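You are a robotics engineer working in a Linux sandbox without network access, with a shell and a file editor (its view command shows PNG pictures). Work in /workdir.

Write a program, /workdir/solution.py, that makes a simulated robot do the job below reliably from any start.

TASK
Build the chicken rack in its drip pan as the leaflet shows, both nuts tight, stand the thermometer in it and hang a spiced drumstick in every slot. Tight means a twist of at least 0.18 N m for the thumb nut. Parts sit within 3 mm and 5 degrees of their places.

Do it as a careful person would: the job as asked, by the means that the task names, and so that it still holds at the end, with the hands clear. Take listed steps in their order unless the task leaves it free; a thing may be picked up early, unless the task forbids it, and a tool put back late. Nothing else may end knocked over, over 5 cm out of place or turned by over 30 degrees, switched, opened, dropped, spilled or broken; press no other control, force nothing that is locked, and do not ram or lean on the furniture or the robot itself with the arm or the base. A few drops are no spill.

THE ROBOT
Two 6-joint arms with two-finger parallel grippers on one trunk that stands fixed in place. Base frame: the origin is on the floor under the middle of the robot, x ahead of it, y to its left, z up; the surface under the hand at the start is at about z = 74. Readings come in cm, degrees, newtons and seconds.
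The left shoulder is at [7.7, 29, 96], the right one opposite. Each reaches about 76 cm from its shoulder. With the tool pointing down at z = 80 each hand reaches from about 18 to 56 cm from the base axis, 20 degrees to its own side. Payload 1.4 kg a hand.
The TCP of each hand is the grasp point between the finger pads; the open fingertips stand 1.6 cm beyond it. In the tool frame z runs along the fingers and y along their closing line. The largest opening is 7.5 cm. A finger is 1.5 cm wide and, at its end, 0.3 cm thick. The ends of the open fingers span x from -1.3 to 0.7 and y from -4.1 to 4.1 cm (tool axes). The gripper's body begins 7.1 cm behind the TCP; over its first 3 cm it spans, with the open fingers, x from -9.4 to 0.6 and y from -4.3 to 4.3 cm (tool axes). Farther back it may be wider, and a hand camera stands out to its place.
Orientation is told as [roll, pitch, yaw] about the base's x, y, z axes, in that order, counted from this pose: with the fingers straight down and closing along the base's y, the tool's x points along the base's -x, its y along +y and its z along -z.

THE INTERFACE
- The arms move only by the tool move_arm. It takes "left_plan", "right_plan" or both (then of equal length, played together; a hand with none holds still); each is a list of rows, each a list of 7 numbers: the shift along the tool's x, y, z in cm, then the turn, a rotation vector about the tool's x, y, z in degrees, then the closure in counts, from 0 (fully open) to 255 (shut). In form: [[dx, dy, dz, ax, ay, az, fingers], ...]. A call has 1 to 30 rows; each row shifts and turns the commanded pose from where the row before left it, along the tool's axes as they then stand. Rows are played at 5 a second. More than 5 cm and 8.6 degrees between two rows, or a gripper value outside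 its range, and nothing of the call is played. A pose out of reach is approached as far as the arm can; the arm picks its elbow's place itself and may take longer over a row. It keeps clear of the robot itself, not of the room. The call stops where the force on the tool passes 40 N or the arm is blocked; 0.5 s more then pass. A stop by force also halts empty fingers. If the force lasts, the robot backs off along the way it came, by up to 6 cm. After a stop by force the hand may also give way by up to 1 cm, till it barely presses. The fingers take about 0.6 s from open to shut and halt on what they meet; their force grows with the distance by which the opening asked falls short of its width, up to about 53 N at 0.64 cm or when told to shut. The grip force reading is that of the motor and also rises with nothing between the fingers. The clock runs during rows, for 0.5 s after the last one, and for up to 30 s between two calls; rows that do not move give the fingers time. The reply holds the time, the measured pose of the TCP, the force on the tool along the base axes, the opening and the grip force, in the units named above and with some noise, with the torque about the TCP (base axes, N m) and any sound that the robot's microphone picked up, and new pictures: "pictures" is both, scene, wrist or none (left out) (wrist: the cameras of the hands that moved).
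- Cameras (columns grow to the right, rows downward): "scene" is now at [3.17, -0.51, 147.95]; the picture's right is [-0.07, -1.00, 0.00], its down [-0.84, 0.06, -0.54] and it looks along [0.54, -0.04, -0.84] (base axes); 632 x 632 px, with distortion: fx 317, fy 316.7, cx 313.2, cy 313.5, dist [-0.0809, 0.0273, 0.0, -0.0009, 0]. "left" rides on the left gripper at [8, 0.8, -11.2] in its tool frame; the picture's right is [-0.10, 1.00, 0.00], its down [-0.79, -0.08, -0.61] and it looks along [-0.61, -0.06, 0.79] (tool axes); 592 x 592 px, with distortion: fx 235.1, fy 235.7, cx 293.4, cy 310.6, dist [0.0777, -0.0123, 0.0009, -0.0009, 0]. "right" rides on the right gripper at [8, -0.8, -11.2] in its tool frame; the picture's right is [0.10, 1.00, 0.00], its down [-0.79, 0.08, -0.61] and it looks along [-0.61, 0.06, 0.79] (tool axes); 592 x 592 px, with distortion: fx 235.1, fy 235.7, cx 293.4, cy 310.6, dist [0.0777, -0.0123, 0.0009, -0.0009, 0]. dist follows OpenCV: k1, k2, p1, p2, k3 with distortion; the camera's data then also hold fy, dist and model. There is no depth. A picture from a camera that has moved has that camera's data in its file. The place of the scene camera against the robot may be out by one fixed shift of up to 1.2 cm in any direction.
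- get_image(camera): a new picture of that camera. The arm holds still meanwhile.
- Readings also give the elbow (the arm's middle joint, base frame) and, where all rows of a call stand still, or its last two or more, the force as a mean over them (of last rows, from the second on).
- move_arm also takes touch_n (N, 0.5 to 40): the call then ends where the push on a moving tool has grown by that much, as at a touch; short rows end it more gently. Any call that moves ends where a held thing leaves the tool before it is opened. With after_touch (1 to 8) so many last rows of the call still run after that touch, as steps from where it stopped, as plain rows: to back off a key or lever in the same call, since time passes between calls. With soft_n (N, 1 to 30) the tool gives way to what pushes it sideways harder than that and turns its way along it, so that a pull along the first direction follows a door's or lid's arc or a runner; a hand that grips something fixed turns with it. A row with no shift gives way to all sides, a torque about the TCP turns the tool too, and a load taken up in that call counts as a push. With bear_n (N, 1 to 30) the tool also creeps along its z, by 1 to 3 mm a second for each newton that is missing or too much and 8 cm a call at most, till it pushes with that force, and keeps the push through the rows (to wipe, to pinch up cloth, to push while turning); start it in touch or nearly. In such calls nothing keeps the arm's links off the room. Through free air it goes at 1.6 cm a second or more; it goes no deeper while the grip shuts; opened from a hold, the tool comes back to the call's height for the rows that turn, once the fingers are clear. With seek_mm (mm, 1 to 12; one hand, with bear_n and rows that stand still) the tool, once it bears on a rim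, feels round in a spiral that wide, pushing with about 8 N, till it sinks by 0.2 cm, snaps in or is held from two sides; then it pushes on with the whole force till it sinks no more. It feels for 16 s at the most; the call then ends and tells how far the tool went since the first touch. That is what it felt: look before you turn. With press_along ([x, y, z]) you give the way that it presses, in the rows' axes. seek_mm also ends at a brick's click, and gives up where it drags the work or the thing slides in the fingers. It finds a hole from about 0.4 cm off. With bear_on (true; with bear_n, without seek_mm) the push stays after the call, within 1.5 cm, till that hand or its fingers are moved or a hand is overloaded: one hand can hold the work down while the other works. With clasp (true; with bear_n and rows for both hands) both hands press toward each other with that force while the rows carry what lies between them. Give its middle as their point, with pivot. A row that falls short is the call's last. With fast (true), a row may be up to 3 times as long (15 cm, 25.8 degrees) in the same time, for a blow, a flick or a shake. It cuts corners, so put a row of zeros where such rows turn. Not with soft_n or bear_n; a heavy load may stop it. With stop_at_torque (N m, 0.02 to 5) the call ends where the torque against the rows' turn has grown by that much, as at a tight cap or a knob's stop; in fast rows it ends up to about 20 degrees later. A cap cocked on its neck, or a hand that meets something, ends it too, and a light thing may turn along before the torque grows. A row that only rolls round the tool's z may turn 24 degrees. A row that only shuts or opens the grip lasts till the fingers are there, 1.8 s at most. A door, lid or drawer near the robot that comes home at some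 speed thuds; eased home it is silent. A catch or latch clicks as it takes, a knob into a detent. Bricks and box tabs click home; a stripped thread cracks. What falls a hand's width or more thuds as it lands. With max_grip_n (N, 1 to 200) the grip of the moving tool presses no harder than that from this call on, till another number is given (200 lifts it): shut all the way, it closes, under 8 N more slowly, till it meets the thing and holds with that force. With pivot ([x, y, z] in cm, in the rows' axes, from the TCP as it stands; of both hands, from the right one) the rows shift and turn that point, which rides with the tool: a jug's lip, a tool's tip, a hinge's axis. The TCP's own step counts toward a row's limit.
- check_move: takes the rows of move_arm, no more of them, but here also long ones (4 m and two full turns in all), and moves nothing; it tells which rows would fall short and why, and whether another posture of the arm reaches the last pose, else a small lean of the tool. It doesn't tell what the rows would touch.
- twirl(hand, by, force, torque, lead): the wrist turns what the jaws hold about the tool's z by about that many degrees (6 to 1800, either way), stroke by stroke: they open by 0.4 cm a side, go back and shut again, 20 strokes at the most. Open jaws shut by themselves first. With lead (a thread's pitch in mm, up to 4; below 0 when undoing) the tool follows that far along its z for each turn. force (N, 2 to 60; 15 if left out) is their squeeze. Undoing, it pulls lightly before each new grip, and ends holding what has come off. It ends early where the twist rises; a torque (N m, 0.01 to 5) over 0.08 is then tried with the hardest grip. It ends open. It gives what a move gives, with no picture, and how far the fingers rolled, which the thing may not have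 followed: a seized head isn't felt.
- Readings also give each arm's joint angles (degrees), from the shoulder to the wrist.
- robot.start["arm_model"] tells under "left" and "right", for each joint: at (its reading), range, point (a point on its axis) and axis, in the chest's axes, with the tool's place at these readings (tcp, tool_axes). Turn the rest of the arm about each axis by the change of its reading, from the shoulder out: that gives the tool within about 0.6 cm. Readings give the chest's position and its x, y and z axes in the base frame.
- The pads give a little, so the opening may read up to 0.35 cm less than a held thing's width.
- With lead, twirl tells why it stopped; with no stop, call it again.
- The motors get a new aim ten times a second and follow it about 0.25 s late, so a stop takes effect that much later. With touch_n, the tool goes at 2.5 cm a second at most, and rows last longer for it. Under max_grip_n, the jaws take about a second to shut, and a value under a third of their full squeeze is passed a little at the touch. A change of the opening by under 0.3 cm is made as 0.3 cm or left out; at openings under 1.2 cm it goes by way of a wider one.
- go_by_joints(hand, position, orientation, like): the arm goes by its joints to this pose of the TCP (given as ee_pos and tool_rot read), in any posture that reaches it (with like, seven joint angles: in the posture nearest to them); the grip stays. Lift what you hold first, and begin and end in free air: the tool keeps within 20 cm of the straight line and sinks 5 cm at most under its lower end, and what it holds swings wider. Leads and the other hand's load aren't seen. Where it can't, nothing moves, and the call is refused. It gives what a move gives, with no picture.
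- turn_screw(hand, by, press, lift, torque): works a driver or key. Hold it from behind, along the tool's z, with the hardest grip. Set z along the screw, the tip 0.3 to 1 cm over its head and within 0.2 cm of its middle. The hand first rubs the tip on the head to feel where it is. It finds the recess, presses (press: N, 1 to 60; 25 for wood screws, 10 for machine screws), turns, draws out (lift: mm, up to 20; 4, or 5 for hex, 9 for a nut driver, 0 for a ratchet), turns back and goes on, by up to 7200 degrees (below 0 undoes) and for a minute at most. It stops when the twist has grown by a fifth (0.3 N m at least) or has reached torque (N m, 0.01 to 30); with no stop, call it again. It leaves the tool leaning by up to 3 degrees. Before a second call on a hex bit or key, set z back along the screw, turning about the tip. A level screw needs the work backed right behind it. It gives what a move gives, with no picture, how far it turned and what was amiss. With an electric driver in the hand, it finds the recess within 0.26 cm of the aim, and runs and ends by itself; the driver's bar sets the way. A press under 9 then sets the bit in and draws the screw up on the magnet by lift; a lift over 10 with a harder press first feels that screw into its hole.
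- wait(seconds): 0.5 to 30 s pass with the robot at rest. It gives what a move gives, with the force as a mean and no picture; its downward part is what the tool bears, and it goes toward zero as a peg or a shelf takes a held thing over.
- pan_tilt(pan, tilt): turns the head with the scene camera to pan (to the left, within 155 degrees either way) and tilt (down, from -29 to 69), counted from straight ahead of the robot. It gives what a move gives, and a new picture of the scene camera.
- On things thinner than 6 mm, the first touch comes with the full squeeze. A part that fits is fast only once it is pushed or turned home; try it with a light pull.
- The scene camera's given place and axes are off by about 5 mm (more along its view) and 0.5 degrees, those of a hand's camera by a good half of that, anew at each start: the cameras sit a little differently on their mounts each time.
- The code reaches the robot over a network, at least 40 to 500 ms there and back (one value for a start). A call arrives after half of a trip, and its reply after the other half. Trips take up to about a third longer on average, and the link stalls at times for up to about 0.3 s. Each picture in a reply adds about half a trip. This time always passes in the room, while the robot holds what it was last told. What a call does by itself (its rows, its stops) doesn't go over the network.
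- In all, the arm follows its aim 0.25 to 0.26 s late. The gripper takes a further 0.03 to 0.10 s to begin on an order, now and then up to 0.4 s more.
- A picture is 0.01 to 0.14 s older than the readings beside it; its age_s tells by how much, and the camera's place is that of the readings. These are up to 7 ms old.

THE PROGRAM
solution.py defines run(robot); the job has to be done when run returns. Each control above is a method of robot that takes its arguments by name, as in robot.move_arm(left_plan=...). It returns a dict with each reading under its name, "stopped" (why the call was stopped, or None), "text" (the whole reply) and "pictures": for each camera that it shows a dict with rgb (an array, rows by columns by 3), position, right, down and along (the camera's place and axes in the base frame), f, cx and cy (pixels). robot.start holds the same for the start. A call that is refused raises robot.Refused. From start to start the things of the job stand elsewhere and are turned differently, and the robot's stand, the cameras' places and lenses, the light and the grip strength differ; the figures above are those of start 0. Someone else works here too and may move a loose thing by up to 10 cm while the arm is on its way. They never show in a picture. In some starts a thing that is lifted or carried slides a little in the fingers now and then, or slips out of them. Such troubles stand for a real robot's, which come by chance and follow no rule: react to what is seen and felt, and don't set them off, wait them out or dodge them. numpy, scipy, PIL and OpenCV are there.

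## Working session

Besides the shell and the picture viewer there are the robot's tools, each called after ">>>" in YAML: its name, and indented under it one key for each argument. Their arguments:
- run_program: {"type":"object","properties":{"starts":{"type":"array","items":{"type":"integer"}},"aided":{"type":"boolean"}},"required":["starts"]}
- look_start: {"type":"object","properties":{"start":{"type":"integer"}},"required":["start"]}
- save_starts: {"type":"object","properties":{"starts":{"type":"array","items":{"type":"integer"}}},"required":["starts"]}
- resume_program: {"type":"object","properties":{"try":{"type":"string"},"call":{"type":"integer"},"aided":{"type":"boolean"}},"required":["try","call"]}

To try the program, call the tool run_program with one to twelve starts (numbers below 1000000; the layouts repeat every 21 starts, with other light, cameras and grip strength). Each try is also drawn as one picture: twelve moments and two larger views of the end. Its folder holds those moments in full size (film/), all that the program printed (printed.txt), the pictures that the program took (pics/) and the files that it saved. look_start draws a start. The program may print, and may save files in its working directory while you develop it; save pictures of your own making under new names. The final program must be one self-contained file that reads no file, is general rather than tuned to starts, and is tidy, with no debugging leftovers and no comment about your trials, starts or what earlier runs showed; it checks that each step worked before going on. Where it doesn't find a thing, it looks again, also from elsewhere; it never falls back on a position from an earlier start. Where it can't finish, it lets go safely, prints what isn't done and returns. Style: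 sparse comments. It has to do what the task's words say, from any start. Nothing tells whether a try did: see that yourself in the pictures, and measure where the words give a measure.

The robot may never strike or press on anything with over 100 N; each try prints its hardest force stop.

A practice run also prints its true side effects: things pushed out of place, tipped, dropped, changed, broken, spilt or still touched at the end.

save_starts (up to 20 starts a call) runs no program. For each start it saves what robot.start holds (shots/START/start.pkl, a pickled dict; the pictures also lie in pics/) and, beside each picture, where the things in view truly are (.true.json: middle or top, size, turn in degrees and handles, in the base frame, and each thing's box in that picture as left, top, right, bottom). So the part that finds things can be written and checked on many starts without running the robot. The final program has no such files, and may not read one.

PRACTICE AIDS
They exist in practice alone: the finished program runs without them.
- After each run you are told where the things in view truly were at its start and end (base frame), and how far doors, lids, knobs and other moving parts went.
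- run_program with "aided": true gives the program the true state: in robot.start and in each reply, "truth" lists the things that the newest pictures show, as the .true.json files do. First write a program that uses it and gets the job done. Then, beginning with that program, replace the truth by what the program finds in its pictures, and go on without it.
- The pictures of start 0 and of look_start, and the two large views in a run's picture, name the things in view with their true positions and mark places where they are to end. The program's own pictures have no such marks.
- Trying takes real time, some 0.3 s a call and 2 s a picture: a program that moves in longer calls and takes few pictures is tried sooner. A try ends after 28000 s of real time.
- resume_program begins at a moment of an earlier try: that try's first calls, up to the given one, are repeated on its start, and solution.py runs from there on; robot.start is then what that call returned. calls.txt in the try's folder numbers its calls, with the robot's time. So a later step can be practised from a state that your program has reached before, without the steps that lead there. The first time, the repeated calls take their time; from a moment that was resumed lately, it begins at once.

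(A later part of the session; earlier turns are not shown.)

```bash
cd /workdir && ls && wc -l src/* x/* v/*.py
```

```text
ed.py
mk.sh
pics
runs
shots
solution.py
src
start0
v
x
    90 src/a_geom.py
   144 src/b_shape.py
    78 src/base0.py
   169 src/c_parts.py
   112 src/d_arm.py
   115 src/e_vision.py
   431 src/f_world.py
   168 src/g_find.py
   224 src/h_motion.py
    83 src/i_grasp.py
   141 src/j_work.py
    25 x/cal.py
    96 x/dev.py
    58 x/e1.py
   137 x/e2.py
    11 v/crops.py
    36 v/fake.py
    15 v/hyst.py
    12 v/lay.py
    35 v/lib.py
    36 v/m_fing.py
    15 v/m_grip.py
    12 v/m_grip2.py
    21 v/m_pan.py
    22 v/m_rail.py
    29 v/m_room.py
    45 v/m_up.py
    10 v/m_up2.py
   118 v/meas.py
    12 v/mkworlds.py
    16 v/mont.py
   124 v/old_shape.py
    22 v/show.py
    19 v/t1.py
    33 v/t10.py
    12 v/t2.py
     9 v/t3.py
    12 v/t4.py
     7 v/t5.py
    29 v/t6.py
    21 v/t7.py
    14 v/t8.py
    25 v/t9.py
  2843 total
```

```bash
cd /workdir && cat mk.sh ed.py && cat src/a_geom.py src/b_shape.py src/c_parts.py
```

```text
#!/bin/bash
# mk.sh [extra files]: builds solution.py from src/[a-z]_*.py plus optional experiment files
cd /workdir; cat src/[a-z]_*.py "$@" > solution.py; python -c "import ast;ast.parse(open('/workdir/solution.py').read())"
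def _p(p):
    import glob
    return glob.glob('/workdir/src/%s_*.py'%p)[0] if len(p)==1 else p
def sub(p,a,b,new):
    p=_p(p); s=open(p).read(); i=s.index(a); j=s.index(b,i+1) if b else len(s); open(p,'w').write(s[:i]+new+s[j:])
def rep(p,a,b,n=1):
    p=_p(p); s=open(p).read(); assert s.count(a)==n or (n==0 and a in s),(a,s.count(a)); open(p,'w').write(s.replace(a,b))
import collections
import copy
import functools
import math

import cv2
import numpy as np
from scipy.linalg import block_diag
from scipy.spatial import ConvexHull
from scipy.spatial.distance import cdist

TABLE = 74.0
HANDS = ('left', 'right')
SIDE = {'left': 1, 'right': -1}
X, Y, Z = np.eye(3)
DOWN = np.diag([-1.0, 1.0, -1.0])


# ---------------------------------------------------------------- geometry (cm, degrees)

def norm(v):
    return float(np.linalg.norm(v))


def unit(v):
    v = np.asarray(v, float)
    return v / (np.linalg.norm(v, axis=-1, keepdims=True) + 1e-12)


def rotation(k, a):
    i, j, a = (k + 1) % 3, (k + 2) % 3, np.radians(a)
    R = np.zeros(np.shape(a) + (3, 3))
    R[..., k, k] = 1
    R[..., i, i] = R[..., j, j] = np.cos(a)
    R[..., j, i] = np.sin(a)
    R[..., i, j] = -R[..., j, i]
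    return R


Rx, Ry, Rz = (functools.partial(rotation, k) for k in range(3))


def turn(v):
    return cv2.Rodrigues(np.radians(np.asarray(v, float)))[0]


def turn_of(R):
    return np.degrees(cv2.Rodrigues(np.ascontiguousarray(R[:3, :3]))[0].ravel())


def pose(p=(0, 0, 0), R=None):
    T = np.eye(4)
    T[:3, 3] = p
    if R is not None:
        T[:3, :3] = R
    return T


def inv(T):
    return pose(-T[:3, :3].T @ T[:3, 3], T[:3, :3].T)


def apply(T, P):
    return np.asarray(P, float) @ T[:3, :3].T + T[:3, 3]


def shifted(T, v):
    return pose(T[:3, 3] + v, T[:3, :3])


def between(A, B, t):
    return pose(A[:3, 3] + t * (B[:3, 3] - A[:3, 3]), turn(t * turn_of(B[:3, :3] @ A[:3, :3].T)) @ A[:3, :3])


def gap(A, B, point=(0, 0, 0)):
    """The shift of a point and the turn, in base axes, that lead from one pose to another."""
    return np.r_[apply(B, point) - apply(A, point), turn_of(B[:3, :3] @ A[:3, :3].T)]


def heading(v):
    return math.degrees(math.atan2(v[1], v[0]))


def wrap(a, period=360.0):
    return (a + period / 2) % period - period / 2


def angle(u, v):
    return math.degrees(math.acos(np.clip(unit(u) @ unit(v), -1, 1)))


# ---------------------------------------------------------------- shapes

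ANY, DARK, ORANGE, METAL, BRIGHT = range(5)
RIM, FACE = range(2)


class Shape:
    """Edges that show in a picture, convex solids that hide them or can be hit, and balls that can hit."""

    def __init__(self, step=0.4, rough=0.015):
        self.step = step
        self.rough = rough
        self.edges = np.zeros((0, 14))
        self.smooth = np.zeros((0, 6))
        self.solids = []
        self.balls = np.zeros((0, 4))
        self.extent, self.low, self.high = 0.0, np.zeros(3), np.zeros(3)

    def solid(self, points):
        points = np.asarray(points, float)
        planes = np.unique(ConvexHull(points).equations.round(5), axis=0)
        middle = (points.min(0) + points.max(0)) / 2
        self.solids.append((planes, middle, np.linalg.norm(points - middle, axis=1).max(), points))
        self.extent = max(self.extent, np.linalg.norm(points, axis=1).max())
        self.low, self.high = np.minimum(self.low, points.min(0)), np.maximum(self.high, points.max(0))

    def edge(self, a, b, n1, n2, look, shows):
        """An edge between two faces; it shows on the RIM of the body, or when the second FACE does."""
        a, b = np.asarray(a, float), np.asarray(b, float)
        n = max(1, round(norm(b - a) / self.step))
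        t = (np.arange(n)[:, None] + 0.5) / n
        rest = np.r_[(b - a) / n, n1, n2, look, shows]
        self.edges = np.vstack([self.edges, np.c_[a + t * (b - a), np.tile(rest, (n, 1))]])

    def face(self, outline, z, up, look, shows=FACE):
        """A level face whose outline runs anticlockwise."""
        P = np.c_[np.asarray(outline, float), np.full(len(outline), z)]
        for a, b in zip(P, np.roll(P, -1, 0)):
            self.edge(a, b, unit(np.cross(b - a, Z)), up * Z, look, shows)

    def corners(self, outline, z0, z1, look):
        P = np.c_[np.asarray(outline, float), np.zeros(len(outline))]
        N = unit(np.cross(np.roll(P, -1, 0) - P, Z))
        for i, p in enumerate(P):
            self.edge(p + z0 * Z, p + z1 * Z, N[i - 1], N[i], look, RIM)

    def block(self, x0, x1, y0, y1, z0, z1):
        self.solid([(x, y, z) for x in (x0, x1) for y in (y0, y1) for z in (z0, z1)])

    def plate(self, x0, x1, y0, y1, z0, z1, look=METAL):
        """A box whose sides mirror the ground, so that only its level faces show."""
        self.face(rectangle(x0, x1, y0, y1), z1, 1, look)
        self.face(rectangle(x0, x1, y0, y1), z0, -1, look)
        self.block(x0, x1, y0, y1, z0, z1)

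    def box(self, x0, x1, y0, y1, z0, z1, look):
        self.face(rectangle(x0, x1, y0, y1), z1, 1, look, RIM)
        self.face(rectangle(x0, x1, y0, y1), z0, -1, look, RIM)
        self.corners(rectangle(x0, x1, y0, y1), z0, z1, look)
        self.block(x0, x1, y0, y1, z0, z1)

    def ring(self, x, r, z, out, up, look, shows=FACE):
        n = max(14, round(6.3 * r / self.step))
        u = circle(n)
        rest = np.tile(np.r_[up * Z, look, shows], (n, 1))
        self.edges = np.vstack([self.edges, np.c_[x * X + r * u + z * Z, np.cross(Z, u) * 6.3 * r / n, out * u, rest]])

    def lathe(self, profile, look):
        """A smooth surface about the z axis, from (radius, z) pairs with z rising."""
        p = np.asarray(profile, float)
        d = np.diff(p, axis=0)
        rows = np.c_[(p[1:] + p[:-1]) / 2, unit(d)[:, ::-1] * [1, -1], np.hypot(*d.T), np.full(len(d), look)]
        self.smooth = np.vstack([self.smooth, rows])

    def round_solid(self, profile, sides=12):
        self.solid(np.vstack([r * circle(sides) + z * Z for r, z in profile]))

    def cylinder(self, r, z0, z1, look, shows=FACE):
        self.ring(0, r, z1, 1, 1, look, shows)
        self.ring(0, r, z0, 1, -1, look, shows)
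        self.lathe([(r, z) for z in np.linspace(z0, z1, 2 + round((z1 - z0) / 0.3))], look)
        self.round_solid([(r, z0), (r, z1)])

    def beads(self, a, b, count, r):
        self.balls = np.vstack([self.balls, np.c_[np.linspace(a, b, count), np.full(count, r)]])

    def outline(self, eye):
        """Edge points that face the eye: place, piece of edge, outward direction, look."""
        E = self.edges
        ray = unit(eye - E[:, :3])
        a, b = (ray * E[:, 6:9]).sum(1), (ray * E[:, 9:12]).sum(1)
        rim = a * b < 0
        keep = np.where(E[:, 13] == FACE, b > 0.04, rim)
        rows = [np.c_[E[:, :6], E[:, 6:9] + rim[:, None] * E[:, 9:12], E[:, 12]][keep]]
        r, z, nr, nz, length, look = self.smooth.T
        c = (nr * r + nz * (z - eye[2])) / (nr * math.hypot(eye[0], eye[1]) + 1e-9)
        for sign in (1, -1) if len(r) else ():
            t = math.atan2(eye[1], eye[0]) + sign * np.arccos(np.clip(c, -1, 1))
            u = np.c_[np.cos(t), np.sin(t), 0 * t]
            P = r[:, None] * u + np.outer(z, Z)
            N = nr[:, None] * u + np.outer(nz, Z)
            rows.append(np.c_[P, unit(np.cross(N, eye - P)) * length[:, None], N, look][abs(c) < 1])
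        return np.vstack(rows)

    def hides(self, eye, P, grow=-0.015):
        D = P - eye
        length = np.linalg.norm(D, axis=1)
        hidden = np.zeros(len(P), bool)
        for planes, middle, radius, _ in self.solids:
            t = np.clip(D @ (middle - eye) / length ** 2, 0, 1)
            near = np.flatnonzero(~hidden & (np.linalg.norm(eye + t[:, None] * D - middle, axis=1) < radius + grow))
            if len(near):
                gap = planes[:, :3] @ eye + planes[:, 3] - grow
                rate = D[near] @ planes[:, :3].T + 1e-12
                t = -gap / rate
                enter = np.where(rate < 0, t, 0).max(1)
                leave = np.where(rate > 0, t, 1).min(1)
                hidden[near] = np.minimum(leave, 1) > np.maximum(enter, 0)
        return hidden

    def distance(self, P, within=5.0):
        best = np.zeros(len(P)) + within
        close = np.flatnonzero(np.maximum(self.low - P, P - self.high).max(1) < best)
        for planes, middle, radius, _ in self.solids if len(close) else ():
            near = close[np.linalg.norm(P[close] - middle, axis=1) < radius + best[close]]
            if len(near):
                best[near] = np.minimum(best[near], (P[near] @ planes[:, :3].T + planes[:, 3]).max(1))
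        return best


def circle(n):
    t = (np.arange(n) + 0.5) * 2 * math.pi / n
    return np.c_[np.cos(t), np.sin(t), np.zeros(n)]


def rectangle(x0, x1, y0, y1):
    x0, x1, y0, y1 = *sorted((x0, x1)), *sorted((y0, y1))
    return [(x0, y0), (x1, y0), (x1, y1), (x0, y1)]


def arc(x, y, r, a0, a1, n=3):
    return [(x + r * math.cos(a), y + r * math.sin(a)) for a in np.radians(np.linspace(a0, a1, n + 1))]


# ---------------------------------------------------------------- the parts

SPAN = 13.4
FLOOR = 0.4
SEAT = 1.1
FOOT = 1.2
CHEEK = 2.2
SHOULDER = 14.8
STUD_TOP = 16.4
PLATE = 0.3
SLOTS = [4.6 * k for k in range(-2, 3)]
SLOT_END = 2.5
BOARD = 0.6
KNOB = 4.95
DRUM_PROFILE = np.array([
    (0, 0), (.73, .12), (1.2, .45), (1.63, 1), (1.87, 1.8), (1.92, 2.8), (1.88, 4), (1.67, 5), (1.32, 6), (.99, 7),
    (.69, 8), (.62, 8.8), (.62, 9.6), (.68, 10.15), (1.02, 10.3), (1.13, 10.6), (1.05, 11), (.7, 11.35), (0, 11.5),
]) - [0, 5.75]


def mirrored(half):
    return half + [(-x, -y) for x, y in half]


def pan_shape():
    s = Shape()
    s.face(mirrored(arc(14.85, 6.85, 1.15, 0, 90) + arc(-14.85, 6.85, 1.15, 90, 180)), 2.0, 1, METAL)
    s.block(-15.8, 15.8, -7.8, 7.8, 0, FLOOR - 0.05)
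    for a in (1, -1):
        s.block(a * 15.6, a * 15.9, -7.3, 7.3, 0, 2.03)
        s.block(-15.3, 15.3, a * 7.6, a * 7.9, 0, 2.03)
        for b in (1, -1):
            s.box(a * SPAN - 1.8, a * SPAN + 1.8, b * 5.08, b * 5.44, FLOOR, SEAT, DARK)
            for c in (1, -1):
                s.box(a * SPAN + c * 1.48, a * SPAN + c * 1.82, b * 1.48, b * 5.42, FLOOR, SEAT, DARK)
    inside = s.distance(s.edges[:, :3] + 0.1 * s.edges[:, 6:9] - 0.1 * s.edges[:, 11:12] * Z) < 0
    by_wall = (s.edges[:, 12] == DARK) & (abs(s.edges[:, 0]) > SPAN + 1.75)
    s.edges = s.edges[~inside & ~by_wall]
    return s


def upright_shape():
    s = Shape(0.3)
    s.plate(-1.4, 1.4, -5, 5, 0, FOOT)
    s.plate(-1.1, 1.1, -2, 2, SHOULDER - 0.4, SHOULDER)
    s.corners(rectangle(-0.5, 0.5, -1.1, 1.1), CHEEK, SHOULDER - 0.4, METAL)
    s.block(-0.5, 0.5, -1.1, 1.1, FOOT, SHOULDER - 0.4)
    s.cylinder(0.25, SHOULDER, STUD_TOP, ANY)
    s.beads((0, 0, 15.2), (0, 0, 16.1), 2, 0.3)
    for a in (1, -1):
        for b in (1, -1):
            s.plate(a * 0.5, a * 1.4, b * 0.7, b * 1.1, FOOT, CHEEK, ANY)
        s.beads((a * 0.85, -4.5, 0.6), (a * 0.85, 4.5, 0.6), 9, 0.6)
        s.beads((0, a * 0.6, 2), (0, a * 0.6, 14), 10, 0.6)
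        s.beads((a * 0.8, -1.7, 14.6), (a * 0.8, 1.7, 14.6), 3, 0.3)
    return s


def brace_shape():
    s = Shape(0.3, 0.03)
    s.plate(-12.85, 12.85, -0.6, 0.6, -0.6, 0.6)
    s.beads((-12.25, 0, 0), (12.25, 0, 0), 25, 0.6)
    return s


def rail_shape():
    s = Shape(0.3)
    half = arc(14.2, 4.2, 0.8, 0, 90)
    for x in SLOTS[::-1]:
        half += [(x + 1.2, 5), (x + 0.79, 4.3)] + arc(x + 0.3, SLOT_END + 0.5, 0.49, 0, -90)
        half += arc(x - 0.3, SLOT_END + 0.5, 0.49, -90, -180) + [(x - 0.79, 4.3), (x - 1.2, 5)]
    half += arc(-14.2, 4.2, 0.8, 90, 180)
    ends = [-15] + [x + d for x in SLOTS for d in (-0.85, 0.85)] + [15]
    for x0, x1 in zip(ends[::2], ends[1::2]):
        tooth = rectangle(x0, x1, -4.2, 4.2) + rectangle(x0 + 0.7, x1 - 0.7, -5, 5)
        s.solid([(x, y, z) for x, y in tooth for z in (0, PLATE)])
    s.block(-11, 11, -SLOT_END, SLOT_END, 0, PLATE)
    s.cylinder(1.0, PLATE, 2.0, ANY)
    for z, up in ((PLATE, 1), (0, -1)):
        s.face(mirrored(half), z, up, METAL)
        for a in (1, -1):
            s.ring(a * SPAN, 0.35, z, -1, up, METAL)
    for a in (1, -1):
        s.plate(a * 2, a * 10, -0.4, 0.4, PLATE, 1.7, ANY)
    for y in (-4.8, -2.4, 0, 2.4, 4.8):
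        s.beads((-14.8, y, 0.2), (14.8, y, 0.2), 16, 0.2)
    return s


def nut_shape():
    s = Shape(0.25)
    s.cylinder(1.5, 0.9, 1.8, DARK, RIM)
    s.cylinder(0.7, 0, 0.9, DARK, RIM)
    s.ring(0, 0.3, 1.8, 1, 1, DARK)
    s.beads((0, 0, 0.6), (0, 0, 0.6), 1, 0.6)
    s.balls = np.vstack([s.balls, np.c_[1.05 * circle(8) + 1.35 * Z, np.full(8, 0.45)]])
    return s


def thermometer_shape():
    s = Shape(0.3)
    s.cylinder(1.8, 2.95, 4.15, METAL, RIM)
    s.lathe([(0.17, z) for z in np.linspace(-3.7, 2.9, 18)], METAL)
    s.round_solid([(0.15, -4.15), (0.15, 2.95)], 6)
    s.beads((0, 0, -4), (0, 0, 2), 8, 0.17)
    s.balls = np.vstack([s.balls, np.c_[1.2 * circle(8) + 3.55 * Z, np.full(8, 0.6)]])
    return s


def drumstick_shape():
    s = Shape(rough=0.1)
    n = len(DRUM_PROFILE)
    s.lathe(np.c_[tuple(np.interp(np.arange(0, n - 0.9, 0.5), range(n), v) for v in DRUM_PROFILE.T)], ORANGE)
    for part in ([1, 3, 4, 6, 7, 10], [10, 13], [14, 15, 16, 17]):
        s.round_solid(DRUM_PROFILE[part] * [0.9 if len(part) == 2 else 0.97, 1], 8)
    for z, r in ((-3.9, 1.9), (-1.9, 1.9), (0, 1.4), (1.4, 1.0), (2.6, 0.65), (3.7, 0.62)):
        s.beads((0, 0, z), (0, 0, z), 1, r)
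    s.balls = np.vstack([s.balls, np.c_[0.65 * circle(6) + 5.0 * Z, np.full(6, 0.5)]])
    return s


def board_shape():
    s = Shape(0.7, 0.04)
    s.plate(-16.75, 16.75, -7, 7, 0, BOARD, BRIGHT)
    return s


def block_shape():
    s = Shape(0.5, 0.03)
    s.face(rectangle(-2.5, 2.5, -2.5, 2.5), 0, -1, ANY, RIM)
    s.corners(rectangle(-2.5, 2.5, -2.5, 2.5), 0, 5.5, ANY)
    s.plate(-2.5, 2.5, -2.5, 2.5, 0, 5.5, BRIGHT)
    return s


def leaflet_shape():
    s = Shape(1.0, 0.06)
    up, front = Ry(-60) @ X, Ry(-60) @ Z
    a, b = np.array([0, 21, 0.45]), np.array([0, -21, 0.45])
    s.edge(a, b, -up, front, BRIGHT, FACE)
    s.edge(a, a + 30 * up, Y, front, BRIGHT, FACE)
    s.edge(b, b + 30 * up, -Y, front, BRIGHT, FACE)
    s.solid([p + d for p in (a, b) for d in (0 * X, 30 * up, 16 * X)])
    return s


def table_shape():
    """The table top, with the counter that overhangs its far side."""
    s = Shape(1.5, 0.3)
    s.face(rectangle(-35, 35, -52, 52), 0, 1, ANY)
    s.edges = s.edges[(abs(s.edges[:, 0]) < 32) | (abs(s.edges[:, 1]) < 49)]
    s.block(-35, 35, -52, 52, -3, 0)
    s.block(9, 60, -80, 80, 38, 45)
    return s


def stand_shape():
    s = Shape()
    s.block(-15, 15.3, -40.3, 40.3, 70, 91)
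    s.block(-4, 3, -4, 4, 90, 135)
    return s


SHAPES = {'pan': pan_shape(), 'upright': upright_shape(), 'brace': brace_shape(), 'rail': rail_shape(),
          'nut': nut_shape(), 'thermometer': thermometer_shape(), 'drumstick': drumstick_shape(),
          'board': board_shape(), 'block': block_shape(), 'leaflet': leaflet_shape(), 'table': table_shape()}
STAND = stand_shape()
```

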